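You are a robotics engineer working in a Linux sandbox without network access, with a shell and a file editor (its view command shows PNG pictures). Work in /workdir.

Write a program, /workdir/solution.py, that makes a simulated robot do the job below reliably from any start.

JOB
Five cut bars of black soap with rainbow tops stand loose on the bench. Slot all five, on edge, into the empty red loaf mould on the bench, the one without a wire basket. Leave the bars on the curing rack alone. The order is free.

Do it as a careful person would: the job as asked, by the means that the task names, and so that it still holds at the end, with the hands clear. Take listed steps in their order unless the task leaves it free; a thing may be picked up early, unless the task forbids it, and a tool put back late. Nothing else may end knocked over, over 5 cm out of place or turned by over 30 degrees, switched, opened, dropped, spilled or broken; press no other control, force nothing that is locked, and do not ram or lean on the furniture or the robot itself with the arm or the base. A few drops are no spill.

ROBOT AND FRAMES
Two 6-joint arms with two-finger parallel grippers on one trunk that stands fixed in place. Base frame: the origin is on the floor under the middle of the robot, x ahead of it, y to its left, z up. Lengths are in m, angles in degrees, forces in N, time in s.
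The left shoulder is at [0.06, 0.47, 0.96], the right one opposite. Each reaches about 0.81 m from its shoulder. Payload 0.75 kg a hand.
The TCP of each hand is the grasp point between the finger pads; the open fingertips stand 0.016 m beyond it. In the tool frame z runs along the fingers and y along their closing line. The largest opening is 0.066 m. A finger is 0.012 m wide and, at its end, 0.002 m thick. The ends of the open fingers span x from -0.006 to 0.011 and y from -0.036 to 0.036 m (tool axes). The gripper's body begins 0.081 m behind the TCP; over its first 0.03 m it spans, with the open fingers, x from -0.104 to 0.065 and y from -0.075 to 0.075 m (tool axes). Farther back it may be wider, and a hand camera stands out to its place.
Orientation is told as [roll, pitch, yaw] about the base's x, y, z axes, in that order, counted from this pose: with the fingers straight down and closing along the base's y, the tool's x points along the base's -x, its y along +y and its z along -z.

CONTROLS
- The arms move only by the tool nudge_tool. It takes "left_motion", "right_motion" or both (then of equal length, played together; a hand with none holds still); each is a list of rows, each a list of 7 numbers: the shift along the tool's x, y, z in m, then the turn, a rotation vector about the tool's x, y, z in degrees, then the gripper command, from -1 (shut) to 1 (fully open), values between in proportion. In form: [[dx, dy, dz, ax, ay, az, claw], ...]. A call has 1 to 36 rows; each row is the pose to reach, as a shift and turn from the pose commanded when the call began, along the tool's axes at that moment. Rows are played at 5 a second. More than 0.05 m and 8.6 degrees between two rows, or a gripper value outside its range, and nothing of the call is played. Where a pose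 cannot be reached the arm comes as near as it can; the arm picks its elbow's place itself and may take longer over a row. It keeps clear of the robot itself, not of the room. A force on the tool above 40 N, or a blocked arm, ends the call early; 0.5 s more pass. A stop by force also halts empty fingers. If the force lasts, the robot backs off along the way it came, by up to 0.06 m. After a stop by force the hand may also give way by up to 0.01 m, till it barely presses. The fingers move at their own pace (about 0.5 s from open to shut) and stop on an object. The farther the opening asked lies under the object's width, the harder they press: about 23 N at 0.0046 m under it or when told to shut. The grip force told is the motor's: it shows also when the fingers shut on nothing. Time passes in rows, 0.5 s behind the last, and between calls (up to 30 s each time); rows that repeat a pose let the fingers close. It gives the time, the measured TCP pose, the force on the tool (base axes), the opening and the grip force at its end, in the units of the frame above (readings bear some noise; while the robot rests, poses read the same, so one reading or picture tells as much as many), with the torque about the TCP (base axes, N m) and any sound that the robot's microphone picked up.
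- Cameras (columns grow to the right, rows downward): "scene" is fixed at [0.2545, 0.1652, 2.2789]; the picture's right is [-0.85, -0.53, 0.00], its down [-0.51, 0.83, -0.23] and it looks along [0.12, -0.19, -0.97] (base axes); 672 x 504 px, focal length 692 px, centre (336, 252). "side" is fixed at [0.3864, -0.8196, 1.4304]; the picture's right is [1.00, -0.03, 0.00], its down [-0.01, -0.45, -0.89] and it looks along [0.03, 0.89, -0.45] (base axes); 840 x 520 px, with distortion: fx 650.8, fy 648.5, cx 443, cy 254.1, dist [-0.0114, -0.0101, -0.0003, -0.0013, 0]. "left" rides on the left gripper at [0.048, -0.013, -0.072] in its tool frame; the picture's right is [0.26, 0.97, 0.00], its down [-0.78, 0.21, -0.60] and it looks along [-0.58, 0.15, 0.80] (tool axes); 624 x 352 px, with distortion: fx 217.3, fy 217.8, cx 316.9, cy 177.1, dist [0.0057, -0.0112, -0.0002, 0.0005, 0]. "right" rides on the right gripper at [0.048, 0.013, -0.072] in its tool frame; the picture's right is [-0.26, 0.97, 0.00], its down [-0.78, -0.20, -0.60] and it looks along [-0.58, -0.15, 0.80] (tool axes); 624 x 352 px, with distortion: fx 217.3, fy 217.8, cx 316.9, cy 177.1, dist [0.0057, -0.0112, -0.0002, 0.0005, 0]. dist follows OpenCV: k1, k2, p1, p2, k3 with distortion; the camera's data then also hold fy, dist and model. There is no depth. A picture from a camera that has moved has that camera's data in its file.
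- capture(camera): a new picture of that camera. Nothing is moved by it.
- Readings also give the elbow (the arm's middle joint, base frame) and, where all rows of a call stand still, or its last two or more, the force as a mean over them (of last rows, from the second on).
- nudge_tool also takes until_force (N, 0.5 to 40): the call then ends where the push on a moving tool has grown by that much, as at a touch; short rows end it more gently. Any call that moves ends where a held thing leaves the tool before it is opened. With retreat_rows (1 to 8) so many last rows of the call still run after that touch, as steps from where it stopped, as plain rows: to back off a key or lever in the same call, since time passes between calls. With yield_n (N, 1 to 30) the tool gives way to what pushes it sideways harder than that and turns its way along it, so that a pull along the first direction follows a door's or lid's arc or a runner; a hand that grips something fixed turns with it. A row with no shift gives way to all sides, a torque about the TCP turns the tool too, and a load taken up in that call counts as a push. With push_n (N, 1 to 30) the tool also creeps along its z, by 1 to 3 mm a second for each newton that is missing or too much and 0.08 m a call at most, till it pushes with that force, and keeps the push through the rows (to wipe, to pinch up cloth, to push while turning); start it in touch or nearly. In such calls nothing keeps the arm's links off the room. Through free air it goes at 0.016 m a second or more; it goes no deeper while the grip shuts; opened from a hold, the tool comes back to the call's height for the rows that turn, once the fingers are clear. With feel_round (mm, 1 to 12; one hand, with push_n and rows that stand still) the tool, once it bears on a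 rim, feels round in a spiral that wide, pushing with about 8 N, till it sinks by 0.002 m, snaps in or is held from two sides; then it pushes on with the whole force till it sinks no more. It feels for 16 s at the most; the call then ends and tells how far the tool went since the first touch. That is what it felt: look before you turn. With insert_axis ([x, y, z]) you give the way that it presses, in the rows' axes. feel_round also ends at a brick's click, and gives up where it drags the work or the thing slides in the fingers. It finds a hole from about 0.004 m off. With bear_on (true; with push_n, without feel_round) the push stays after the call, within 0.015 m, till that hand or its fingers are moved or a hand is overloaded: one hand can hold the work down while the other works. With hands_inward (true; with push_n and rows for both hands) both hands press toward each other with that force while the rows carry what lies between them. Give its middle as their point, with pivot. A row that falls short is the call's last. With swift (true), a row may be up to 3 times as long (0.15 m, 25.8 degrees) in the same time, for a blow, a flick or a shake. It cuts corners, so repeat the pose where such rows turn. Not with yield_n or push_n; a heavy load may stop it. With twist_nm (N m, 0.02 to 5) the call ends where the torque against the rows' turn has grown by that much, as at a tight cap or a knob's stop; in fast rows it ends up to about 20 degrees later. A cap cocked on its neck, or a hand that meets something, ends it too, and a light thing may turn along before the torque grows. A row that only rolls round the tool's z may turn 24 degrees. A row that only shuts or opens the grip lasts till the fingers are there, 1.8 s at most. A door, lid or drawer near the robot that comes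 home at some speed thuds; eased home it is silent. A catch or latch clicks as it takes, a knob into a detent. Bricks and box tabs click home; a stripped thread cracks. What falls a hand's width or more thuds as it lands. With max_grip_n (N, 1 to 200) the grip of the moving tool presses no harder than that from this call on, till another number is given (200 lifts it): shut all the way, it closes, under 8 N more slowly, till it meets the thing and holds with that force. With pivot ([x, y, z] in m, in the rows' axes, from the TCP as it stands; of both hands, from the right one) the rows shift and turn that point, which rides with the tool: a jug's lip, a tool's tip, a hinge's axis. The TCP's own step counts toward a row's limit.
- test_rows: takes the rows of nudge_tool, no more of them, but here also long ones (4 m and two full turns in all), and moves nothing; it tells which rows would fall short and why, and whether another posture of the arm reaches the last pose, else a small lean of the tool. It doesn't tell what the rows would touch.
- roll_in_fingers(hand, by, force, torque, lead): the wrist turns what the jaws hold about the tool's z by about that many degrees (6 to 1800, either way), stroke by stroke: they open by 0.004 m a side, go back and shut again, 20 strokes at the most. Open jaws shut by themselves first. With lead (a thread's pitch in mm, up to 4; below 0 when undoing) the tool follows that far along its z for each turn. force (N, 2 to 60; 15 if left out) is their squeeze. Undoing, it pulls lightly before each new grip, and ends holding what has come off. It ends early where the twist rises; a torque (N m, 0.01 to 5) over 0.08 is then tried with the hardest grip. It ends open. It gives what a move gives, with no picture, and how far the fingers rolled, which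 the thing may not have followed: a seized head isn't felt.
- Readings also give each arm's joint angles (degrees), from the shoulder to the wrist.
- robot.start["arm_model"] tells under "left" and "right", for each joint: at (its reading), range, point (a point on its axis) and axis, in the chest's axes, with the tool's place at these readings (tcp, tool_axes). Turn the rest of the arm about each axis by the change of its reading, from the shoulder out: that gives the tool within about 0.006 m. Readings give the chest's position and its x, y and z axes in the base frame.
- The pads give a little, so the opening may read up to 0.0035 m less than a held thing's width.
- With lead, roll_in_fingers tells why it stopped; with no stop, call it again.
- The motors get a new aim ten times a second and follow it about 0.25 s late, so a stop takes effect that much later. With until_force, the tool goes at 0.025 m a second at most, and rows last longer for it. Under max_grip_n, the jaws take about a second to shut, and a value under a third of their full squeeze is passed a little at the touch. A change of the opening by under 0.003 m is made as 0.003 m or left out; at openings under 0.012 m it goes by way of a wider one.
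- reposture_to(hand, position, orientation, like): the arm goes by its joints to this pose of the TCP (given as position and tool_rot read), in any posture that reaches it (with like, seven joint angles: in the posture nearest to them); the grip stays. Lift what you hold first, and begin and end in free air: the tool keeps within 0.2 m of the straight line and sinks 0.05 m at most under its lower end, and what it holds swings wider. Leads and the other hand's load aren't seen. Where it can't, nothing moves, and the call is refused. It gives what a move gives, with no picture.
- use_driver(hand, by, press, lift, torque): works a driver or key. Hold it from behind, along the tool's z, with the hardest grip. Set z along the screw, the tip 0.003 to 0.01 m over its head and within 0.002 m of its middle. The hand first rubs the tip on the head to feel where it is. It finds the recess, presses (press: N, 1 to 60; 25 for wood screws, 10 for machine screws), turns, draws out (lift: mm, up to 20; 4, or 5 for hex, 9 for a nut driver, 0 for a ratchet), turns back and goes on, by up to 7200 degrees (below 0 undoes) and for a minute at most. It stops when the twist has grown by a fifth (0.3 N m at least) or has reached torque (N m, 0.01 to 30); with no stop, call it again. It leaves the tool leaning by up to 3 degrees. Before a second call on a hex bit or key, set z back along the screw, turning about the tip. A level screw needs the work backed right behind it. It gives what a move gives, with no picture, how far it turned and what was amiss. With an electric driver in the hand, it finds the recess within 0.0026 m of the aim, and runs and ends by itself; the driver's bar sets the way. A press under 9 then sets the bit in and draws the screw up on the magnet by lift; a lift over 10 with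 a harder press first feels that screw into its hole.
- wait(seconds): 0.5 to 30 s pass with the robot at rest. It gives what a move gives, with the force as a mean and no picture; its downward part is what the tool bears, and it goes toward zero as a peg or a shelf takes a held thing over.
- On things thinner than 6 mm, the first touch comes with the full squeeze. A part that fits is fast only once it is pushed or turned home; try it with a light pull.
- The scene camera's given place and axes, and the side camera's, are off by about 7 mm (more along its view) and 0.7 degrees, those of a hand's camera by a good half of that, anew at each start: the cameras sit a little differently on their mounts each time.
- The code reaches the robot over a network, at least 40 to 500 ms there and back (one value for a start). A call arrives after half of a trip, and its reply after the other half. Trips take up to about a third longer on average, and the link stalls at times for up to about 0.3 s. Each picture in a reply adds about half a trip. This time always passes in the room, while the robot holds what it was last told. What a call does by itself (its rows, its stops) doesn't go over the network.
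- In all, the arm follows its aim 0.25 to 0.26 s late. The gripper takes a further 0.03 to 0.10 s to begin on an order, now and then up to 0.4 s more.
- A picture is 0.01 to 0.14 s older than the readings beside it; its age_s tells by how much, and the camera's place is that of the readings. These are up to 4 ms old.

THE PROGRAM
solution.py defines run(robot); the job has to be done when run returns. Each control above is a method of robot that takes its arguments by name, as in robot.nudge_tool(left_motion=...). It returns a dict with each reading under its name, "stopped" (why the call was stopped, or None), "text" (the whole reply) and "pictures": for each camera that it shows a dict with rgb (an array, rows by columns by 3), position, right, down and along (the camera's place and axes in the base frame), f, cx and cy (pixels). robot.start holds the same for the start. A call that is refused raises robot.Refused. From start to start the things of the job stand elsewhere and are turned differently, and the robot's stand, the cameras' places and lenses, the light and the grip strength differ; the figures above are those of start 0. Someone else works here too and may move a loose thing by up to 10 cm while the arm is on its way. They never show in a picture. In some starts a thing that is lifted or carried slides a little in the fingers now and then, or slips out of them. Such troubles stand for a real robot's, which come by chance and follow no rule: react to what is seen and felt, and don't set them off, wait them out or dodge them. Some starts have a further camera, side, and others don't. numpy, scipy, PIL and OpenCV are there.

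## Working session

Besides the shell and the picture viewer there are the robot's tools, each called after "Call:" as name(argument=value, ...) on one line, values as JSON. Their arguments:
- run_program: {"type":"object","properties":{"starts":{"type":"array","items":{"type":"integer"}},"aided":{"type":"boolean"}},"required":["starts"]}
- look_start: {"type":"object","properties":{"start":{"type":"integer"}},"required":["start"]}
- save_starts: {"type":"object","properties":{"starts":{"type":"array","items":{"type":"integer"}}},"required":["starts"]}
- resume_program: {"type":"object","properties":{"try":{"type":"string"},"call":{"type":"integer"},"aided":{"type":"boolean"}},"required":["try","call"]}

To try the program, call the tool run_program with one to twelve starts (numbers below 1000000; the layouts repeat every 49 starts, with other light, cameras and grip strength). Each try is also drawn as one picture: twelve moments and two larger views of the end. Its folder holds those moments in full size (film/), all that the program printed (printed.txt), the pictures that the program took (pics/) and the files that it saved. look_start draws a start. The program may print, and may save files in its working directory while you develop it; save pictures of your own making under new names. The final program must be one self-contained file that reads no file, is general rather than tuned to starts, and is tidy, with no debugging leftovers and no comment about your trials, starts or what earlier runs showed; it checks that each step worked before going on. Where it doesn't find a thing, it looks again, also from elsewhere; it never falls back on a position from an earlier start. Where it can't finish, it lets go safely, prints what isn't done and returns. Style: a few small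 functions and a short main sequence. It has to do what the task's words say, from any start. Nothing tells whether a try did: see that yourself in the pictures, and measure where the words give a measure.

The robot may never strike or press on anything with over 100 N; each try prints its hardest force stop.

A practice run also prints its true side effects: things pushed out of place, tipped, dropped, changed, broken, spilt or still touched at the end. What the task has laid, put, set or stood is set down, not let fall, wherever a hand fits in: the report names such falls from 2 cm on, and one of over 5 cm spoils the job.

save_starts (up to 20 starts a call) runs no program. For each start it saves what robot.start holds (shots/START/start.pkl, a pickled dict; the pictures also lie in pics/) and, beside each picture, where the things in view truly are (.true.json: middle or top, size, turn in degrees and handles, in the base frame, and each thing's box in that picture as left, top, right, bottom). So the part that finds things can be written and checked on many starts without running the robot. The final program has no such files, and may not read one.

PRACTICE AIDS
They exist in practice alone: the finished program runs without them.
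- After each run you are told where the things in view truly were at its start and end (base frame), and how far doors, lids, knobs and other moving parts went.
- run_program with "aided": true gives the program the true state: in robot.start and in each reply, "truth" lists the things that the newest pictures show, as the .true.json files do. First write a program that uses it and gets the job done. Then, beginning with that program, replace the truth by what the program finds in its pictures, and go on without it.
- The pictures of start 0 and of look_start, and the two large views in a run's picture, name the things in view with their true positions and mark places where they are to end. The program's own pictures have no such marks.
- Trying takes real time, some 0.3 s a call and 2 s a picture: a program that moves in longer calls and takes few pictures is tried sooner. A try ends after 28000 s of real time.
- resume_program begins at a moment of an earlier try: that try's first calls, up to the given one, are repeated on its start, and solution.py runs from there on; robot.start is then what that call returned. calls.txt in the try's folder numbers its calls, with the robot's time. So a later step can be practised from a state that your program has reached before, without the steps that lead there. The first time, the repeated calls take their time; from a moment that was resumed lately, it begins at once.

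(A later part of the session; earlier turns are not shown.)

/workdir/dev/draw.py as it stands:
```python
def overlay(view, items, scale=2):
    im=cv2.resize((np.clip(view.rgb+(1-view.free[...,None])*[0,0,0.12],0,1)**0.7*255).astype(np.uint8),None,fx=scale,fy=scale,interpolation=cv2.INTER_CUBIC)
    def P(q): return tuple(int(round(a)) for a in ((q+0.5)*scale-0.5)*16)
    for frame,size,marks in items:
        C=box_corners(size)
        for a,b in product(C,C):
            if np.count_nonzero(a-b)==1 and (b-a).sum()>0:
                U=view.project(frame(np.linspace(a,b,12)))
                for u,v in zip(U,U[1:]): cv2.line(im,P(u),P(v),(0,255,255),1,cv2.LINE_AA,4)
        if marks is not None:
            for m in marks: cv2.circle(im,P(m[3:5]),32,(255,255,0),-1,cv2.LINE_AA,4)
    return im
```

```bash
cd /workdir; ls; ls dev dev/src; wc -l dev/src/*; cat dev/build.sh
```

```text
__pycache__
dev
pics
runs
shots
solution.py
start0
dev:
build.sh
cal.pkl
col.py
dims.py
draw.py
e1.py
e2.py
e3.py
e4.py
e5.py
e6.py
e7.py
exp.sh
fp.pkl
lagdata.py
lay.py
layouts.py
lib0.py
m.py
mk_set.py
mk_trk.py
mont.py
prof.pkl
reach.py
replay.py
show.py
sm.py
spy.py
src
src_v1
src_v2
src_v3
src_v4
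src_v5
src_v6
src_v7
src_v8
src_v9
st.sh
t_153.py
t_158.py
t_cal.py
t_cal2.py
t_cal3.py
t_cov.py
t_down.py
t_edge.py
t_ends.py
t_f.py
t_fall.py
t_fall2.py
t_fing.py
t_fp.py
t_fp2.py
t_fp3.py
t_hand.py
t_in.py
t_in2.py
t_in3.py
t_lag.py
t_lag2.py
t_lag3.py
t_log.py
t_map.py
t_map2.py
t_own.py
t_plan.py
t_raise.py
t_refit.py
t_rel.py
t_scene.py
t_slips.py
t_st.py
t_st2.py
t_st3.py
t_take.py
t_tau.py
t_tip.py
t_trk.py
t_vp.py
t_wrist.py
unused.py
v001_scene.jpg
v002_scene.jpg
v003_scene.jpg
v004_scene.jpg
v005_scene.jpg
vis0.py
x_b.py
x_cal.py
x_data.py
x_drag.py
x_g.py
x_head.py
x_hook.py
x_lag.py
x_look.py
x_mk.py
x_res.py
x_roll.py
x_settle.py
x_slip.py
x_t.py
x_topple.py
x_up.py

dev/src:
a_base.py
b_vision.py
c_arm.py
d_plan.py
e_steps.py
  104 dev/src/a_base.py
  277 dev/src/b_vision.py
  276 dev/src/c_arm.py
  208 dev/src/d_plan.py
  415 dev/src/e_steps.py
 1280 total
#!/bin/bash
# usage: build.sh [final]
cd /workdir/dev
if [ "$1" = final ]; then cat src/[a-f]_*.py | grep -v '#D$' > ../solution.py
else cat src/[a-f]_*.py draw.py spy.py > ../solution.py; fi
python3 -m py_compile ../solution.py && python3 -m pyflakes ../solution.py 2>/dev/null; wc -l ../solution.py
```

```bash
cd /workdir; cat dev/src/a_base.py dev/src/b_vision.py
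```

```text
"""Slot five bars of soap, crosswise and on edge, into the empty loaf mould."""
from collections import namedtuple
from contextlib import suppress
from functools import partial
from itertools import product

import cv2
import numpy as np
from scipy.ndimage import find_objects, label, map_coordinates, maximum_filter
from scipy.optimize import least_squares, linear_sum_assignment, minimize
from scipy.spatial.transform import Rotation

COUNT = 5
BENCH = 0.900
WORKPLACE = (0.42, 0), (0.33, 0.6)               # its middle and half its size
BAR = np.array([0.088, 0.026, 0.065])            # the black body; frames lie in the middle of the foot
BAR_BOX = np.array([0.088, 0.026, 0.073])        # with its ridges
BAR_SOLID = np.array([0.088, 0.026, 0.070])      # as far as these can be pressed on
RIDGE_X = (np.arange(6) - 2.5) * 0.0142
RIDGE_Z = 0.068
RIDGE_HUES = (44, 7, -7, 249, 223, 132)
NOT_RED = (0, 3, 4, 5)                           # the ridges that stand out against the mould
MOULD = np.array([0.308, 0.104, 0.095])
HOLLOW = np.array([0.296, 0.089, 0.095])
FLOOR = 0.006
DEPTH = MOULD[2] - FLOOR
X, Y, Z = np.eye(3)


class Setback(Exception):
    """A step hasn't worked."""


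def expect(condition, otherwise):
    if not condition:
        raise Setback(otherwise)


# ---------------------------------------------------------------- geometry

def unit(v):
    return v / np.linalg.norm(v)


def turn(vector):
    """Rotation matrix of a rotation vector in degrees."""
    return Rotation.from_rotvec(vector, degrees=True).as_matrix()


def turn_vector(R):
    return Rotation.from_matrix(R).as_rotvec(degrees=True)


class Pose(namedtuple('Pose', 'p R')):
    """A frame: its origin and, as columns, its axes."""

    def __matmul__(self, other):
        return Pose(self.p + self.R @ other.p, self.R @ other.R)

    def __call__(self, points):
        return self.p + np.asarray(points) @ self.R.T

    def __add__(self, shift):
        return Pose(self.p + shift, self.R)

    def inverse(self):
        return Pose(-self.R.T @ self.p, self.R.T)


def pose(p=(0, 0, 0), rotation=(0, 0, 0)):
    return Pose(np.array(p, float), turn(np.array(rotation, float)))


def box_corners(size):
    return np.array(list(product((-.5, .5), (-.5, .5), (0, 1)))) * size


def facing(frame, direction):
    """The frame or its half turn, whichever has its x that way."""
    return frame if frame.R[:, 0] @ direction >= 0 else frame @ pose(rotation=Z * 180)


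def heading(frame):
    return np.degrees(np.arctan2(frame.R[1, 0], frame.R[0, 0]))


def upright(frame, height):
    """The frame stood straight, about the point at that height."""
    return pose(frame(Z * height) - Z * height, Z * heading(frame))


def resting(R, place):
    """A bar turned so, lying on the bench with its middle over that place."""
    corners = box_corners(BAR_SOLID) @ R.T
    return Pose(np.r_[place[:2] - corners.mean(0)[:2], BENCH - corners[:, 2].min()], R)


def apart(a, b):
    return np.linalg.norm((a.p - b.p)[:2])


def align(a, b):
    """The least rotation that takes direction a to b."""
    return Rotation.align_vectors([b], [a])[0].as_matrix()


# ---------------------------------------------------------------- seeing

class View:
    """A white-balanced picture with its camera."""

    def __init__(self, picture):
        self.data = picture
        self.camera = Pose(np.array(picture['position']),
                           Rotation.from_matrix(np.array([picture[k] for k in ('right', 'down', 'along')]).T).as_matrix())
        rgb = picture['rgb'].astype(np.float32) / 255
        top, low = rgb.max(2), rgb.min(2)
        grey = rgb[(low > 0.65 * top) & (top > 0.15) & (top < 0.97)]
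        if len(grey) > 500:
            rgb = rgb / np.median(grey / grey.mean(1, keepdims=True), axis=0)
        self.rgb = rgb
        self.hue, self.saturation, self.value = cv2.split(cv2.cvtColor(rgb, cv2.COLOR_RGB2HSV))
        self.ridges = [self.colour(hue, spread, 0.07) for hue, spread in zip(RIDGE_HUES, (17, 12, 12, 18, 16, 35))]
        r, g, b = cv2.split(cv2.GaussianBlur(rgb, (0, 0), 0.8))
        self.red = np.clip((r - g - abs(b - g - 0.2 * (r - g))) / (r + g + 0.05) * 8 - 0.3, 0, 1)
        self.dark = -cv2.GaussianBlur(rgb.min(2), (0, 0), 0.7)
        self.tints = np.log(np.array([r, g, b]) + 0.04)
        self.tints -= self.tints.mean(0)
        self.free = np.ones_like(self.red)

    def colour(self, hue, spread, darkest):
        """How much each pixel shows this hue, from 0 to 1."""
        off = (self.hue - hue + 180) % 360 - 180
        return (np.exp(-(off / spread) ** 4) * np.clip((self.saturation - 0.2) / 0.15, 0, 1)
                * np.clip(2 * self.value / darkest - 1, 0, 1))

    def project(self, points):
        d = self.data
        seen = self.camera.inverse()(points)
        x, y = np.moveaxis(np.clip(seen[..., :2] / np.maximum(seen[..., 2:], 1e-3), -9, 9), -1, 0)
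        k1, k2, p1, p2, k3 = d.get('dist', np.zeros(5))
        r = np.minimum(x * x + y * y, 3)
        gain = 1 + r * (k1 + r * (k2 + r * k3))
        return np.stack([d['f'] * (x * gain + 2 * p1 * x * y + p2 * (r + 2 * x * x)) + d['cx'],
                         d.get('fy', d['f']) * (y * gain + 2 * p2 * x * y + p1 * (r + 2 * y * y)) + d['cy']], -1) - 0.5

    def hide(self, corners):
        """Rule out what lies behind a convex thing."""
        outline = cv2.convexHull(self.project(corners).astype(np.int32))
        cv2.fillConvexPoly(self.free, outline, 0)
        cv2.polylines(self.free, [outline], True, 0, 16)

    def shows(self, pixels, margin=2):
        return np.all((pixels > margin) & (pixels < np.array(self.value.shape[::-1]) - 1 - margin), axis=-1)


def sample(image, pixels):
    return map_coordinates(image, [pixels[..., 1], pixels[..., 0]], order=1)


def flat_grid(centre, half, height, step):
    """Points of a level plane round a centre; rows run along x."""
    xs, ys = (c + np.arange(-h, h + step / 2, step) for c, h in zip(centre, half))
    return np.stack(np.meshgrid(xs, ys, [height], indexing='ij'), -1)[:, :, 0]


def shifted(image, by):
    return cv2.warpAffine(image, np.float32([[1, 0, -by[1]], [0, 1, -by[0]]]), image.shape[::-1])


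def find_rainbows(view, centre, half, step=0.002, least=0.86):
    """Bars round a centre, best first, by their six ridges in the order of the rainbow."""
    grid = flat_grid(centre, half, BENCH + RIDGE_Z, step)
    pixels = view.project(grid)
    maps = [np.sqrt(cv2.GaussianBlur(sample(c, pixels), (0, 0), 0.0035 / step)) for c in view.ridges]
    yaws = np.arange(0, 360, 4)
    scores = np.array([sum(shifted(m, turn(Z * yaw)[:, 0] * x / step) for m, x in zip(maps, RIDGE_X)) / 6 for yaw in yaws])
    best, bars = scores.max(0), []
    while best.max() > least:
        i, j = np.unravel_index(best.argmax(), best.shape)
        bar = pose(grid[i, j] - Z * RIDGE_Z, Z * yaws[scores[:, i, j].argmax()])
        bars.append(fit_ridges(view, bar, (0.01, 0.01, 0), (0, 0, 20)))
        best[np.all(abs(bar.inverse()(grid)[..., :2]) < (0.06, 0.024), axis=-1)] = 0
    return bars


def find_slotted(view, mould):
    """The bars that are on edge in the mould, by how far along it their rainbows reach."""
    along, bars = np.arange(-0.14, 0.14, 0.001), []
    for sign in (1, -1):
        scores = [np.mean([sample(colour, view.project(mould(np.outer(along, X) + (0, sign * x + off, FLOOR + RIDGE_Z)))) ** 0.5
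                           for colour, x in zip(view.ridges, RIDGE_X)], axis=0) for off in np.linspace(-0.008, 0.008, 9)]
        for part in find_objects(label(np.max(scores, axis=0) > 0.62)[0]):
            first, last = along[part][[0, -1]]
            middles = np.linspace(first, last, 2 * round((last - first) / BAR[1]) + 1)[1::2]
            bars += [mould @ pose((x, 0, FLOOR), Z * 90 * sign) for x in middles]
    return bars


def lies_flat(view, bar):
    """Whether the ridges rather belong to a bar that lies flat with its top towards the camera."""
    ray = bar(Z * RIDGE_Z) - view.camera.p
    ridge = view.camera.p + ray * (BENCH + BAR[1] / 2 - view.camera.p[2]) / ray[2]
    R = bar.R @ turn(X * 90 * np.sign(ray @ bar.R[:, 1]))
    shifts = flat_grid((0, 0), (0.004, 0.004), 0, 0.002).reshape(-1, 3)
    flat, standing = (outline_match(view, b, shifts).max() for b in (Pose(ridge - R[:, 2] * RIDGE_Z, R), bar))
    return flat > max(0.6, standing + 0.15)


def find_red_box(view, centre, half, yaws, step=0.004):
    """The place and turn at which the mould's outline covers the most red, and how well it does."""
    grid = flat_grid(centre, np.add(half, 0.18), BENCH + MOULD[2], step)
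    plain = np.clip(view.rgb.min(2) / 0.15 - 1, 0, 1) * (1 - view.red)
    evidence = sample((view.red - plain) * view.free, view.project(grid))
    patch = flat_grid((0, 0), (0.18, 0.18), 0, step)
    found = []
    for yaw in yaws:
        out = (abs(patch @ turn(Z * yaw))[..., :2] - MOULD[:2] / 2).max(-1)
        kernel = np.clip(-out / step, -1, 1) * np.where(out < -0.02, 0.3, out < 0.02)
        scores = cv2.matchTemplate(evidence, np.float32(kernel / abs(kernel).sum()), cv2.TM_CCORR)
        place = np.unravel_index(scores.argmax(), scores.shape)
        found.append((scores.max(), yaw, grid[tuple(np.add(place, len(patch) // 2))]))
    score, yaw, top = max(found, key=lambda f: f[0])
    return pose(top - Z * MOULD[2], Z * yaw), score


def box_edges(size, eye):
    """The edges that outline a box seen from a point: start, end, outward direction."""
    edges = []
    corners = box_corners(size)
    middle = corners.mean(0)
    for a, b in product(corners, corners):
        if np.count_nonzero(a - b) == 1 and (b - a).sum() > 0:
            out = np.sign(a - middle) * (a == b)
            if sorted((out * (eye - a))[out != 0] > 0) == [False, True]:
                edges.append((a, b, out))
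    return edges


def edge_marks(view, frame, edges, feature, inside, reach, spacing):
    """Where a feature drops most steeply across each edge, within a reach in pixels.

    Marks are rows of model point (3), pixel (2) and the direction in the picture that counts (2)."""
    marks = [np.zeros((0, 7))]
    steps = np.arange(-reach - 1, reach + 1.1, 0.25)
    for a, b, out in edges:
        points = np.linspace(a, b, int(np.linalg.norm(b - a) / spacing) + 3)[1:-1]
        pixels = view.project(frame(points))
        normal = (view.project(frame(points + (b - a) * 0.01)) - pixels) @ [[0, 1], [-1, 0]]
        normal *= np.sign((normal * (view.project(frame(points + out * 0.001)) - pixels)).sum(1, keepdims=True))
        normal /= np.linalg.norm(normal, axis=1, keepdims=True) + 1e-9
        line = pixels[:, None] + normal[:, None] * steps[:, None]
        drop = (sample(feature, line - normal[:, None]) - sample(feature, line + normal[:, None]))
        drop *= sample(inside, line - 2 * normal[:, None]) * sample(view.free, line) * view.shows(line, 3)
        peak = drop.argmax(1)
        good = (drop.max(1) > 0.035) & (abs(steps[peak]) <= reach) & (sample(view.free, pixels) > 0.9)
        marks.append(np.column_stack([points, pixels + normal * steps[peak, None], normal])[good])
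    return np.vstack(marks)


def ridge_marks(view, bar):
    """Marks at the middles of a bar's ridges."""
    marks = [np.zeros((0, 7))]
    for k in NOT_RED if bar.R[2, 2] > 0.5 else ():
        grid = flat_grid((RIDGE_X[k], 0), (0.012, 0.02), RIDGE_Z, 0.0005)
        weight = sample(view.ridges[k], view.project(bar(grid))) ** 2
        if weight.mean() > 0.04:
            middle = view.project(bar(np.tensordot(weight, grid) / weight.sum()))
            marks += [[RIDGE_X[k], 0, RIDGE_Z, *middle, *direction] for direction in np.eye(2)]
    return np.vstack(marks)


def fit(view, guess, marks_at, reaches, shift, tilt):
    """Move a frame onto its marks. It may be off by about shift (m) and tilt (degrees)."""
    def moved(x):
        return Pose(guess.p + x[:3] * shift, turn(x[3:] * tilt) @ guess.R)

    def misses(x):
        return ((view.project(moved(x)(marks[:, :3])) - marks[:, 3:5]) * marks[:, 5:]).sum(1)

    x = np.zeros(6)
    for reach in reaches:
        marks = marks_at(moved(x), reach)
        for scale in np.array([1, 0.5, 0.3, 0.3]) * reach:
            miss = misses(x)
            J = np.array([misses(x + d) - miss for d in np.eye(6) * 1e-3]).T / 1e-3
            weight = (3 / reach) / (1 + (miss / scale) ** 2) ** 2
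            x -= np.linalg.solve(J.T * weight @ J + np.eye(6), J.T * weight @ miss + x)
    return moved(x), marks[abs(misses(x)) < max(1.5, reaches[-1] / 2)]


def fit_ridges(view, guess, shift, tilt):
    return fit(view, guess, lambda bar, _: ridge_marks(view, bar), (3, 3, 3), shift, tilt)[0]


def fit_mould(view, guess, reaches, shift, tilt):
    feature = cv2.GaussianBlur(view.rgb[..., 0] - view.rgb[..., 1], (0, 0), 0.7)
    coarse = cv2.GaussianBlur(view.red, (0, 0), 1.5)

    def marks_at(mould, reach):
        edges = box_edges(MOULD, mould.inverse()(view.camera.p))
        return edge_marks(view, mould, edges, coarse if reach > 3 else feature, view.red, reach, 0.005)

    return fit(view, guess, marks_at, reaches, shift, tilt)


def find_mould(view):
    mould, score = find_red_box(view, WORKPLACE[0], (0.25, 0.4), np.arange(-90, 90, 4))
    return fit_mould(view, mould, (10, 6, 4), (0.03, 0.03, 0), (0, 0, 8))[0] if score > 0.35 else None


def fit_bar(view, guess, reaches, shift, tilt):
    inside = np.clip(2 + view.dark / 0.25, 0, 1)

    def marks_at(bar, reach):
        edges = [(a, b, out) for a, b, out in box_edges(BAR, bar.inverse()(view.camera.p)) if out[2] <= 0 or out[0]]
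        return np.vstack([ridge_marks(view, bar), edge_marks(view, bar, edges, view.dark, inside, reach, 0.004)])

    return fit(view, guess, marks_at, reaches, shift, tilt)[0]


def outline_match(view, bar, shifts):
    """For each shift of a bar, how much of its outline would part dark from pale."""
    edges = box_edges(BAR_SOLID, bar.inverse()(view.camera.p))
    points = np.vstack([np.linspace(np.r_[a, out], np.r_[b, out], int(np.linalg.norm(b - a) / 0.007) + 2)[1:-1]
                        for a, b, out in edges])
    inner, outer = (view.project(bar(points[:, :3] + points[:, 3:] * d) + shifts[:, None]) for d in (-0.003, 0.004))
    dark, pale, free = -sample(view.dark, inner), -sample(view.dark, outer), sample(view.free, outer)
    contrast = np.clip((pale - dark) / (pale + dark + 0.05) / 0.3, -1, 1)
    return (contrast * free + 0.4 * (1 - free)).mean(1)


def ridge_match(view, bar, shifts):
    """For each shift of a bar, how well the colours of the rainbow show at its ridges, from whichever side."""
    near = np.array(list(product((-0.003, 0, 0.003), (-0.011, 0, 0.011), (0.066, 0.069, 0.072))))
    return np.mean([sample(colour, view.project(bar(near + X * x) + shifts[:, None])).mean(1) ** 0.5
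                    for colour, x in zip(view.ridges, RIDGE_X)], axis=0)


def fit_fallen(view, guesses):
    """The guess that best matches a fallen bar in the picture, moved onto it, and how well it does."""
    shifts = flat_grid((0, 0), (0.014, 0.014), 0, 0.002).reshape(-1, 3)
    scores = np.array([outline_match(view, guess, shifts) + ridge_match(view, guess, shifts) for guess in guesses])
    k, shift = np.unravel_index(scores.argmax(), scores.shape)
    return fit_bar(view, guesses[k] + shifts[shift], (3, 2), (0.002, 0.002, 0), (0, 0, 4)), scores.max()


def find_fallen(view, centre, half, step=0.004):
    """Bars round a centre that lie flat, stand on end or are upside down, best first."""
    grid = flat_grid(centre, half, BENCH + 0.03, step)
    pixels = view.project(grid)
    pale = -sample(view.dark, pixels)
    around = cv2.morphologyEx(cv2.medianBlur(pale, 5), cv2.MORPH_CLOSE, np.ones((int(0.12 / step) | 1,) * 2))
    blobs = cv2.GaussianBlur(np.clip(3.5 - 5 * pale / (around + 0.01), 0, 1) * sample(view.free, pixels), (0, 0), 0.018 / step)
    shifts = flat_grid((0, 0), (0.028, 0.028), 0, step).reshape(-1, 3)
    flips = [pose(Z * 0.035, flip) @ pose(Z * -0.035) for flip in np.eye(4, 3) * 180]
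    found = []
    for spot in grid[(blobs == maximum_filter(blobs, 11)) & (blobs > 0.25)]:
        guesses = [resting(turn(Z * yaw) @ turn(way), spot) for way, yaw in product((X * 90, Y * 90, X * 180), range(0, 180, 9))]
        scores = np.array([outline_match(view, guess, shifts) for guess in guesses])
        likely = [guesses[k] + shifts[scores[k].argmax()] for k in np.argsort(-scores.max(1))[:6]]
        found.append(fit_fallen(view, [guess @ flip for guess, flip in product(likely, flips)]))
    global DBG; DBG = sorted(found, key=lambda f: -f[1])  #D
    return [bar for bar, score in sorted(found, key=lambda f: -f[1]) if score > 1.1 and bar.R[2, 2] < 0.5]


def imprint(view, bar):
    """How the colour changes along a bar's top, whatever the light."""
    pixels = view.project(bar(flat_grid((0, 0), (0.046, 0.01), RIDGE_Z, 0.001)))
    colour = np.dstack([sample(tint, pixels) for tint in view.tints])
    change = np.diff(cv2.GaussianBlur(colour, (0, 0), 1.5, sigmaY=1), axis=0)
    change /= np.sqrt(cv2.GaussianBlur((change ** 2).sum(-1), (0, 0), 4) + 0.001)[..., None]
    return change.ravel() / (np.linalg.norm(change) + 1e-6)


def is_bare(view, place, half, front):
    """Whether only the pale bench shows round a place, behind the bench's front."""
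    points = place(flat_grid((0, 0), half, 0, 0.003))
    pixels = view.project(points)
    taken = (sample(view.saturation, pixels) > 0.3) | (sample(view.value, pixels) < 0.1)
    return np.mean(taken * sample(view.free, pixels) * (points[..., 0] > front)) < 0.03
```

```bash
cd /workdir; cat dev/src/c_arm.py dev/src/d_plan.py
```

```text
# ---------------------------------------------------------------- the arms

SHOULDER = {'left': np.array([0.06, 0.47, 0.96]), 'right': np.array([0.06, -0.47, 0.96])}
UPPER_ARM, FOREARM, HAND = 0.3059, 0.300, 0.1997
JOINT_RANGE = np.array([[-170, -85, 3, -170, -100, -173], [170, 78, 160, 170, 124, 173]])
JOINT_DOUBT = np.array([1.2, 0.7, 0.7, 2.5, 2.5, 2.5])      # degrees by which the readings may be off
FRICTION = np.array([0.12, 0.1, 0.41, 0.14, 0.19, 0.16])     # degrees by which a joint trails its command
SAG = np.array([0, 3.8, 1.0, 4.5, 3.7, 0])                  # and sinks, for each metre of the hand's leverage
OPEN = 0.066
FINGERTIP = np.array([0.0045, 0, 0.016])
CLEAR = 0.12                # a height over the bench that clears the mould and the bars
# The two edges of an open finger that its camera sees against the background: start, end, outward direction.
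FINGER_EDGES = np.array([[(0.0100, 0.0336, 0.012), (0.0166, 0.0475, -0.02), (1, 1, 0)],
                         [(-0.0006, 0.0324, 0.012), (-0.0116, 0.0353, -0.02), (-1, -1, 0)]])


def joints(side, tool):
    """Angles from the shoulder to the wrist that put the tool there, or nearest to it."""
    wrist = tool.p - HAND * tool.R[:, 2] - SHOULDER[side]
    d = min(np.linalg.norm(wrist), UPPER_ARM + FOREARM - 0.002)
    heading, slope = np.arctan2(wrist[1], wrist[0]), np.arctan2(np.hypot(*wrist[:2]), wrist[2])
    upper = slope - np.arccos((UPPER_ARM ** 2 + d * d - FOREARM ** 2) / (2 * UPPER_ARM * d))
    fore = slope + np.arccos((FOREARM ** 2 + d * d - UPPER_ARM ** 2) / (2 * FOREARM * d))
    hand = Rotation.from_euler('ZY', [heading, fore]).inv() * Rotation.from_matrix(tool.R)
    return np.degrees([heading, upper, fore - upper, *hand.as_euler('ZYZ')])


def tool_at(side, q):
    upper, fore = (Rotation.from_euler('ZY', [q[0], a], degrees=True).as_matrix() for a in (q[1], q[1] + q[2]))
    R = fore @ Rotation.from_euler('ZYZ', q[3:], degrees=True).as_matrix()
    return Pose(SHOULDER[side] + UPPER_ARM * upper[:, 2] + FOREARM * fore[:, 2] + HAND * R[:, 2], R)


def stretch(side, tool):
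    return np.linalg.norm(tool.p - HAND * tool.R[:, 2] - SHOULDER[side])


def within_reach(side, tool, most=0.55):
    """The pose, drawn level towards the shoulder as far as need be."""
    inward = unit((SHOULDER[side] - tool.p + HAND * tool.R[:, 2]) * (1, 1, 0))
    return next((tool + inward * d for d in np.arange(0, 0.3, 0.002) if stretch(side, tool + inward * d) < most), tool)


def lag(side, q, way):
    """How far from their commands the joints come to rest after turning this way."""
    heights = np.array([tool_at(side, q + d)(Z * -0.1)[2] for d in np.eye(7, 6)])
    lever = np.degrees(heights[6] - heights[:6])
    shoulder = np.eye(6)[1]
    return SAG * lever - 0.38 * shoulder - way * (FRICTION + 2.2 * shoulder * abs(lever))


def stairs(at, step, way):
    """A step of the joints in parts, each with the ways in which they turn.

    In a nearly straight arm, the friction of shoulder and elbow reads as a great force while they turn opposite ways.
    So there they take turns, the one that lifts first."""
    if at[2] + min(step[2], 0) > 45 or way[1] == way[2]:
        return [(step, way)]
    senses = sorted(set(way[1:3][step[1:3] != 0])) or [way[1]]
    count = int(min(abs(step[1]), abs(step[2]) / 2)) + 1
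    parts = []
    for sense in senses:
        ways = np.r_[way[0], sense, sense, way[3:]]
        share = np.where(np.isin(range(6), (1, 2)), way == sense, 1 / len(senses))
        parts += [(0 * step, ways), (share * step / count, ways)]
    return parts * count


def line(a, b, step, angle=4):
    """Poses from a to b, without a."""
    rotation = turn_vector(b.R @ a.R.T)
    n = int(max(np.linalg.norm(b.p - a.p) / step, np.linalg.norm(rotation) / angle)) + 1
    return [Pose(a.p + (b.p - a.p) * t, turn(rotation * t) @ a.R) for t in np.arange(1, n + 1) / n]


def finger_corners(gap):
    """The two fingers, each as the corners of a wedge in the tool frame."""
    wedge = [(x, gap / 2 + y, z) for xs, ys, z in (((-0.002, 0.011), (0, 0.003), 0.016), ((-0.029, 0.025), (0.007, 0.030), -0.047))
             for x in xs for y in ys]
    return [np.array(wedge) * (1, sign, 1) for sign in (1, -1)]


def hand_points(gap):
    """Points all over the fingers, the rail, the cameras' housings and the wrist."""
    fingers = [np.linspace(f[:4], f[4:], 12).reshape(-1, 3) for f in finger_corners(gap)]
    rail = list(product((-0.022, 0.018), np.linspace(-0.075, 0.075, 9), [-0.074]))
    housings = [(x, y, z) for x, z in ((-0.04, -0.085), (-0.07, -0.1), (-0.103, -0.094), (-0.118, -0.118), (0.06, -0.075))
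                for y in (-0.024, 0, 0.024)]
    wrist = list(product((-0.028, 0.028), (-0.028, 0.028), (-0.12, -0.16, -0.2)))
    return np.vstack([*fingers, rail, housings, wrist])


class Arm:
    """One arm. It makes up for its joints' friction and for what their readings are off by."""

    def __init__(self, robot, side):
        self.robot, self.side, self.outward = robot, side, np.sign(SHOULDER[side][1])
        self.error, self.bias, self.way = np.zeros((3, 6))
        self.claw, self.held, self.imprint, self.origin = 1.0, None, None, None
        self.read(robot.start)
        self.eye = self.reading.inverse() @ View(robot.start['pictures'][side]).camera
        self.rest(robot.start)

    def read(self, reply):
        R = Rotation.from_euler('xyz', reply[self.side + '_tool_rot'], degrees=True).as_matrix()
        self.reading = Pose(np.array(reply[self.side + '_position']), R * (-1, 1, -1))
        self.angles = joints(self.side, self.reading)
        self.gap = reply[self.side + '_finger_gap']
        if self.gap < 0.015:
            self.held = None

    def rest(self, reply):
        """Command the arm to where it is, so that the pose from which its rows count is known."""
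        self.read(reply)
        self.aim = self.reading
        with suppress(self.robot.Refused):
            self.read(self.robot.reposture_to(hand=self.side, position=reply[self.side + '_position'],
                                              orientation=reply[self.side + '_tool_rot'],
                                              like=reply[self.side + '_joint angles']))

    @property
    def pose(self):
        return tool_at(self.side, self.angles + self.error)

    @property
    def grip(self):
        """The tool in the frame of the held bar, whose x points to the wrist."""
        expect(self.held, 'the bar has slipped out')
        return facing(self.held, -X).inverse()

    def play(self, aims, **options):
        """Run through these commanded poses; False if the arm was stopped or fell short."""
        for first in range(0, len(aims), 20):
            part = aims[first:first + 20]
            steps = [self.aim.inverse() @ aim for aim in part]
            rows = [[*s.p.tolist(), *turn_vector(s.R).tolist(), self.claw] for s in steps]
            try:
                reply = self.robot.nudge_tool(**{self.side + '_motion': rows}, **options)
            except self.robot.Refused:
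                return False
            if reply['stopped'] or 'out of reach' in reply['text']:
                self.rest(reply)
                return False
            self.read(reply)
            self.aim = part[-1]
        return True

    def follow(self, path, learn=0.3):
        """Run through joint angles, each joint led by what it lags in the way that it turns."""
        at, aims = self.angles, [self.aim]
        for goal in path - self.error:
            step = np.where(abs(goal - at) > 0.1, goal - at, 0)
            for part, self.way in stairs(at, step, np.where(step, np.sign(step), self.way)):
                at = at + part
                command = (at - lag(self.side, at, self.way) - self.bias).clip(*JOINT_RANGE)
                aims += line(aims[-1], tool_at(self.side, command), 0.045, 8)
        done = self.play(aims[1:] + aims[-1:])
        if done:
            self.bias += learn * np.clip(self.angles - at, -1, 1)
        return done

    def move(self, *goals, step=0.03, **options):
        """Straight from goal to goal."""
        poses = [self.pose]
        for goal in goals:
            poses += line(poses[-1], goal, step)
        return self.follow(np.array([joints(self.side, p) for p in poses[1:]]), **options)

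    def headroom(self, tool):
        """How high the lowest point of the hand and its load would be over the bench."""
        load = [self.held(box_corners(BAR))] if self.held else []
        return tool(np.vstack([hand_points(self.gap), *load]))[:, 2].min() - BENCH

    def rise(self, slant=0 * X):
        """Up and out of everything on the bench, so far sideways for each metre."""
        start = self.pose
        for k, most in enumerate(np.maximum(stretch(self.side, start), (0.58, 0.58, 0, 0, 0))):
            lack = CLEAR - self.headroom(self.pose)
            if lack < 0.008:
                return
            heights = self.pose.p[2] - start.p[2] + (lack + 0.005 * k) * np.array([0.3, 0.6, 1])
            self.move(*(within_reach(self.side, start + (Z + slant) * h, most) for h in heights), step=0.02, learn=0)
        raise Setback('the hand does not come up')

    def swing(self, goal):
        """By the joints, so that the wrist never winds past its stop, and in an arch over the things on the bench."""
        for _ in range(3):
            self.rise()
            if self.angles[2] < 45:
                self.move(within_reach(self.side, self.pose))
            a, b = self.angles + self.error, joints(self.side, goal)
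            t = np.linspace(0, 1, int(np.linalg.norm((b - a) * (1.2, 1.2, 1, 0.9, 0.9, 0.9)) / 6) + 2)
            for arch in range(0, 30, 3):
                path = a + np.outer(t, b - a) - np.outer(arch * np.sqrt(abs(np.sin(np.pi * t))), np.eye(6)[1])
                heights = [self.headroom(tool_at(self.side, q)) for q in path]
                if min(heights) >= min(heights[0], heights[-1], 0.145) - 0.001:
                    break
            if self.follow(path[1:]):
                return
        raise Setback('the arm is held up')

    def park(self):
        """Out to the side, clear of the bench and of the view from above."""
        self.swing(tool_at(self.side, [70 * self.outward, -5, 85, 0, 92, np.clip(self.angles[5], -160, 160)]))

    def look_from(self, tools):
        self.claw, views = 1.0, []
        for tool in tools:
            self.swing(tool)
            views.append(self.look())
        self.park()
        return views

    def look_round(self):
        """Views of this arm's half of the bench."""
        return self.look_from(tool_at(self.side, [bearing, -20, 70, 0, 105, roll])
                              for bearing, roll in np.array([(-70, -45), (-40, -45), (-10, -90)]) * self.outward)

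    def look_down(self, point):
        """A view from as nearly over a point as the arm reaches."""
        tool = Pose(point + Z * 0.2, align(X, unit((point - SHOULDER[self.side]) * (1, 1, 0))) @ turn(Y * 144))
        return self.look_from([within_reach(self.side, tool @ pose(rotation=Z * -160 * self.outward))])

    def fingers(self, gap, **options):
        self.claw = 2 * gap / OPEN - 1
        return self.play([self.aim] * 3, **options)

    def look(self):
        view = View(self.robot.capture(camera=self.side)['pictures'][self.side])
        view.camera = self.pose @ self.eye
        for corners in finger_corners(self.gap):
            view.hide(self.pose(corners))
        return view

    def find_fingers(self, views):
        """Work out how the camera sits from the open fingers' outlines in pictures that it took."""
        view = View(views[-1].data)
        view.camera = self.eye
        dark = np.min([v.dark for v in views], axis=0)
        edges = [edge * (1, sign, 1) for edge in FINGER_EDGES for sign in (1, -1)]
        fingers, marks = fit(view, pose(), lambda f, reach: edge_marks(view, f, edges, dark, view.free, reach, 0.003),
                             (14, 8, 4, 2), 0.003, 0.3)
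        print('   fingers', self.side, fmt(fingers), len(marks))  #D
        if len(marks) > 25:
            self.eye = fingers.inverse() @ self.eye

    def take(self, bar):
        """Note how a bar lies in the fingers that have just shut on it."""
        view, held = self.look(), self.pose.inverse() @ bar
        held = Pose(np.zeros(3), align(held.R[:, 1], Y * np.sign(held.R[1, 1]))) @ held
        bar = fit_bar(view, self.pose @ (held + -Y * held.p[1]), (8, 5, 3, 2), 0.003, 0.3)
        self.held, self.imprint = self.pose.inverse() @ bar, imprint(view, bar)
        shot('take', view, [(bar, BAR, None)])  #D

    def track(self):
        """Look, and follow the held bar as it slides and turns between the pads."""
        expect(self.held, 'the bar has slipped out')
        view, tool = self.look(), self.pose

        def slid(x):
            return pose((x[0] / 1000, 0, x[1] / 1000), Y * x[2]) @ self.held

        def mismatch(x):
            return 1 - imprint(view, tool @ slid(x)) @ self.imprint

        start = min(product(range(-14, 15, 2), range(-8, 17, 4), range(-42, 43, 6)), key=mismatch)
        best = minimize(mismatch, start, method='Nelder-Mead',
                        options=dict(initial_simplex=start + 2 * np.eye(4, 3), xatol=0.05, fatol=1e-4))
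        print('      track', np.round(best.x, 1), round(best.fun, 2), 'gap', self.gap)  #D
        if best.fun >= 0.5: shot('untracked', view, [])  #D
        expect(best.fun < 0.5, 'the bar does not show in the fingers')
        self.held = slid(best.x)
        view.hide((tool @ self.held)(box_corners(BAR_BOX + Y * 0.002)))
        return view


# ---------------------------------------------------------------- planning

TIP, LEAN = 11, 12          # degrees by which one end and one side of a bar lead into the mould
PLAY, PUSH = 0.008, 0.003   # how far from its wall that end comes down, and how far it is then led past it
# Ways to fill the mould: a cost, each bar's lean away from the one before, their spacing, and the farthest place of entry.
ROWS = ((1.5, 6, 0.047, 0.1), (2.5, 10, 0.041, 0.1), (3.5, 14, 0.036, 0.025), (5, 14, 0.036, -0.011), (6.5, 14, 0.036, -0.047))
HOLDS = list(product((12, 18, 25, 32, 39, 45), (0.060, 0.068)))      # the tool's tilt, and its height on the bar
RELAY = 6                   # the cost of first setting a bar down elsewhere
FOOT = flat_grid((0, 0), BAR[:2] / 2, 0, 0.0125).reshape(-1, 3)

Grip = namedtuple('Grip', 'side way tool gap')
Slot = namedtuple('Slot', 'entry seat lean spacing')
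Row = namedtuple('Row', 'cost mould slots')


def rows(mould):
    """All ways to fill the mould, from either end. Where a place is too far, the bar goes in nearer and slides along the
    floor, pushing those before it."""
    found = []
    for half, (cost, lean, spacing, farthest) in product((0, 180), ROWS):
        slots = [Slot(min(p, farthest), min(p, farthest + spacing), lean, spacing) for p in spacing * np.arange(3, -1, -1) - 0.047]
        turned = mould @ pose(rotation=Z * half)
        found.append(Row(cost + (turned.R[0, 0] < -0.5), turned, slots + [Slot(-0.096, -0.096, 3, 0.049)]))
    return found


def clearance(points, boxes):
    least = 1.0
    for frame, size in boxes:
        out = abs(frame.inverse()(points) - Z * size[2] / 2) - size / 2
        least = min(least, (np.linalg.norm(np.maximum(out, 0), axis=1) + np.minimum(out.max(1), 0)).min())
    return least


def long_walls(mould):
    thickness = (MOULD[1] - HOLLOW[1]) / 2
    return [(mould @ pose(Y * sign * (HOLLOW[1] + thickness) / 2), np.array([MOULD[0], thickness, MOULD[2]])) for sign in (1, -1)]


def crowding(tool, gap, boxes, room=0.010):
    left = clearance(tool(hand_points(gap)), boxes)
    return (max(room - left, 0) / 0.006) ** 2 + (max(0.002 - left, 0) / 0.002) ** 2


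def strain(side, tool):
    """0 for an easy pose, above 1 for a hard one, infinite beyond the arm's range."""
    d = stretch(side, tool)
    if d > 0.6:
        return np.inf
    bend, roll = abs(joints(side, tool)[4:])
    if bend > 123 or roll > 172:
        return np.inf
    return (np.maximum([(d - 0.53) / 0.028, (bend - 108) / 7, (30 - bend) / 10, (roll - 155) / 8], 0) ** 3).sum()


def hold(tilt, height, lean=0, twist=0):
    """The tool in the frame of a bar whose x points to the wrist. The more it tilts, the farther along it grips."""
    along = -0.004 - 0.0005 * max(tilt - 15, 0)
    return pose((along, 0, 0.056), Z * twist) @ pose(rotation=X * lean) @ pose(Z * (height - 0.056), Y * (180 + tilt))


def in_slot(mould, along, lean, side, height=0.0, tip=0.0, play=0.0005):
    """A bar in its slot, its x to the wrist. The end on that side, which tips down, is this high over the floor
    and has this much play to its wall."""
    frame = facing(mould @ pose((along, 0, FLOOR), Z * 90), SHOULDER[side] - mould.p)
    away = np.sign(frame.R[:, 1] @ mould.R[:, 0])
    R = turn(Y * tip) @ turn(X * lean * away)
    corner = np.array([1, -away, 0]) * BAR / 2
    return frame @ Pose(np.array([HOLLOW[1] / 2 - play, corner[1], height]) - R @ corner, R)


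def drawn_back(tool, way, point):
    """The tool shifted that way until its camera sees the point beyond the fingers."""
    normal = tool.R @ unit(X + 0.16 * Z)
    return tool + way * max((point - tool((0.048, 0, -0.072))) @ normal / (way @ normal), 0)


def placing_cost(side, tool, mould, slot, boxes=()):
    """How hard it is to reach a slot with the tool held so on the bar."""
    seated = in_slot(mould, slot.seat, slot.lean, side) @ tool
    entering = [in_slot(mould, slot.entry, LEAN, side, *way) @ tool for way in ((DEPTH + 0.008, TIP), (DEPTH - 0.012, 0))]
    cost = 2.5 * max(strain(side, p) for p in (seated, *entering))
    return cost if cost == np.inf else cost + crowding(seated, 0.033, boxes) + crowding(seated, 0.033, long_walls(mould), 0.007)


def likeness(tool, others):
    return sum(np.exp(-(apart(tool, o) / 0.03) ** 2 - (turn_vector(tool.R.T @ o.R) ** 2).sum() / 15 ** 2) for o in others)


def best_grip(side, tilt, height, bar, boxes, failed=()):
    """The cost of the easiest grip on a bar with this arm and hold, and that grip. It shuns tool poses that have failed."""
    best = (np.inf, None)
    for lean, twist, way in product((0, 8, -8, 16, -16, 23, -23), (0, 12, -12), (bar.R[:, 0], -bar.R[:, 0])):
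        cost = ((tilt - 26) / 16) ** 2 + (height - 0.06) * 90 + (lean / 9) ** 2 + abs(twist) / 15
        if cost < best[0]:
            tool = hold(tilt, height, lean, twist)
            cost += strain(side, facing(bar, way) @ tool + Z * 0.025) + 6 * likeness(facing(bar, way) @ tool, failed)
        if cost < best[0]:
            for spare in (0, 0.007, 0.02):
                gap = 0.035 + 0.0002 * (abs(lean) + abs(twist)) + spare
                total = cost + crowding(facing(bar, way) @ tool, gap, boxes) + 0.004 / (spare + 0.004)
                best = min(best, (total, Grip(side, way, tool, gap)), key=lambda b: b[0])
    return best


def plan(bench, choices):
    """Of these rows of slots the easiest to fill, the bar and grip to begin with, and whether it goes straight in."""
    bars, ways = bench.bars, list(product(SHOULDER, HOLDS))
    now = [[best_grip(side, *held, bar, bench.solids(but=bar), bench.failed) for side, held in ways] for bar in bars]
    later = np.array([[best_grip(side, *held, bar, [(bench.mould, MOULD)])[0] for side, held in ways] for bar in bars])
    grip_costs = np.array([[cost for cost, _ in grips] for grips in now]) + [bench.mishaps[side] for side, _ in ways]
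    passing_costs = grip_costs + [((tilt - 39) / 10) ** 2 for _, (tilt, _) in ways]
    plans = []
    for row in choices:
        first = grip_costs + [[placing_cost(side, hold(*held), row.mould, row.slots[0], bench.solids(but=bar)[1:])
                               for side, held in ways] for bar in bars]
        placing = np.array([[placing_cost(side, hold(*held), row.mould, slot) for side, held in ways] for slot in row.slots])
        direct = np.array([first, *(later + placing[1:, None])]).min(2)
        relayed = RELAY * (1 + bench.relays) + np.minimum(passing_costs.min(1) + placing.min(1, keepdims=True), 1000)
        relayed[0] += [1 + 10 * apart(bar, row.mould) for bar in bars]
        costs = np.minimum(direct, relayed)
        slot_order, bar_order = linear_sum_assignment(costs[:len(bars)])
        k = bar_order[0]
        plans.append((row.cost + costs[slot_order, bar_order].sum(), row, k, first[k], relayed[0, k]))
    _, row, k, first, relayed = min(plans, key=lambda p: p[0])
    passing = now[k][passing_costs[k].argmin()][1]
    expect(passing, 'no hand reaches the bar')
    if first.min() > relayed:
        relayed = RELAY * (1 + bench.relays) + spare_place(passing.side, passing.tool, bench, row.slots[0], but=bars[k])[0]
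    return (row, bars[k], passing, False) if first.min() > relayed else (row, bars[k], now[k][first.argmin()][1], True)


def spare_place(side, tool, bench, slot, but=None):
    """The bare place on the bench from which it's easiest to take the bar in the hand to its slot, and its cost."""
    boxes = bench.solids(but)
    takers = sorted((placing_cost(s, hold(*held), bench.mould, slot) + ((held[0] - 26) / 16) ** 2, s, held)
                    for s, held in product(SHOULDER, HOLDS[::2]))[:5]
    best = (np.inf, None)
    for x, y, yaw in product(bench.front + np.arange(0.03, 0.22, 0.02), np.arange(-0.3, 0.31, 0.02), range(0, 360, 15)):
        place = pose((x, y, BENCH), Z * yaw)
        foot = place(FOOT)
        cost = strain(side, place @ tool + Z * 0.025) + 0.01 / max(foot[:, 0].min() - bench.front, 1e-4)
        if cost < best[0] and clearance(foot, boxes) > 0.02:
            cost += crowding(place @ tool, 0.036, boxes, 0.018) + 6 * likeness(place @ tool, bench.failed)
            cost += 20 * (not is_bare(bench.view, place, (0.055, 0.025), bench.front))
            for (more, taker, held), half in product(takers, (0, 180)):
                again = place @ pose(rotation=Z * half) @ hold(*held)
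                total = cost + min(more + strain(taker, again + Z * 0.025), 50)
                if total < best[0]:
                    best = min(best, (total + crowding(again, 0.042, boxes, 0.016), place), key=lambda b: b[0])
    print('   spare cost %.1f' % best[0])  #D
    return best


def slant_inward(bench, arm):
    """How a held bar can rise so that it comes away from the bench's front edge, where nothing is in the way."""
    bar = arm.pose @ arm.held
    points = np.vstack([arm.pose(hand_points(arm.gap)), bar(FOOT)])
    for way in (X, X + Y / 2, X - Y / 2, X + Y, X - Y):
        slant = way * np.clip((bench.front + 0.1 - bar.p[0]) / 0.1, 0, 0.8)
        if (clearance(np.vstack([points + (Z + slant) * h for h in np.arange(0.02, 0.1, 0.01)]), bench.solids()) > 0.015
                and strain(arm.side, arm.pose + (Z + slant) * 0.1) < 3):
            return slant
    return 0 * X


def foot_edge(bar):
    """The edge on which a flat bar turns as it is raised, its x outward."""
    return pose((*bar.p[:2], BENCH), Z * np.degrees(np.arctan2(-bar.R[1, 2], -bar.R[0, 2])))


def raising(edge, tilt, roll, count):
    """The tool's way as it raises a flat bar past its balance. The bar is wider than the fingers open,
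    so one fingertip goes behind its ridges while the other presses on its face, close to the foot."""
    held = (pose((-0.0057, 0, BAR[1]), Y * -13) @ pose(rotation=Z * 90 * roll) @ pose(rotation=Y * (180 + tilt))
            @ pose(Y * roll * OPEN / 2 - FINGERTIP))
    return [edge @ pose(X * (0.006 + 0.01 * t), Y * 78 * t) @ held for t in np.linspace(0, 1, count)]


def raising_cost(side, tools, boxes):
    cost = max(strain(side, tool) for tool in [tools[0] + Z * 0.03, *tools])
    if cost > 20 or abs(np.diff([joints(side, tool) for tool in tools], axis=0)).max() > 60:
        return np.inf
    return cost + max(crowding(tool, OPEN, boxes, 0.025) for tool in [*tools, tools[-1] @ pose(Z * -0.025)])


def plan_raising(bench, bar):
    """The arm, tilt and roll with which to raise a flat bar, and how far it is best slid before that."""
    edge, boxes = foot_edge(bar), bench.solids(but=bar)
    body = bar(flat_grid((0, 0), (0.044, 0), 0, 0.011) + np.outer(np.linspace(0, 0.07, 8), Z)).reshape(-1, 3)
    places = flat_grid((bench.front + 0.15, 0), (0.09, 0.54), BENCH, 0.03).reshape(-1, 3)
    best = (np.inf,)
    for shift in sorted([0 * X, *(places - edge.p)], key=np.linalg.norm):
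        there, way = edge + shift, np.linalg.norm(shift)
        cost = 2 * (way > 0.01) + 10 * way + 1.5 * bench.raises * (way < 0.05)
        swept = np.vstack([body + shift * t for t in np.linspace(0, 1, 20)])
        if (cost > best[0] or there(np.outer((-0.035, 0.035), X))[:, 0].min() < bench.front + 0.04
                or clearance(swept, boxes) < min(clearance(body, boxes) - 0.002, 0.015)
                or not is_bare(bench.view, there, (0.09, 0.06), bench.front)):
            continue
        for side, tilt, roll in product(SHOULDER, (0, 15, -15, 30, -30), (1, -1)):
            total = cost + (tilt / 25) ** 2 + raising_cost(side, raising(there, tilt, roll, 5), boxes)
            best = min(best, (total, side, tilt, roll, shift), key=lambda b: b[0])
    print('   raising cost %.1f' % best[0], best[1:], 'edge', fmt(edge))  #D
    expect(best[0] < 20, 'there is no room to raise the bar')
    return best[1:]
```

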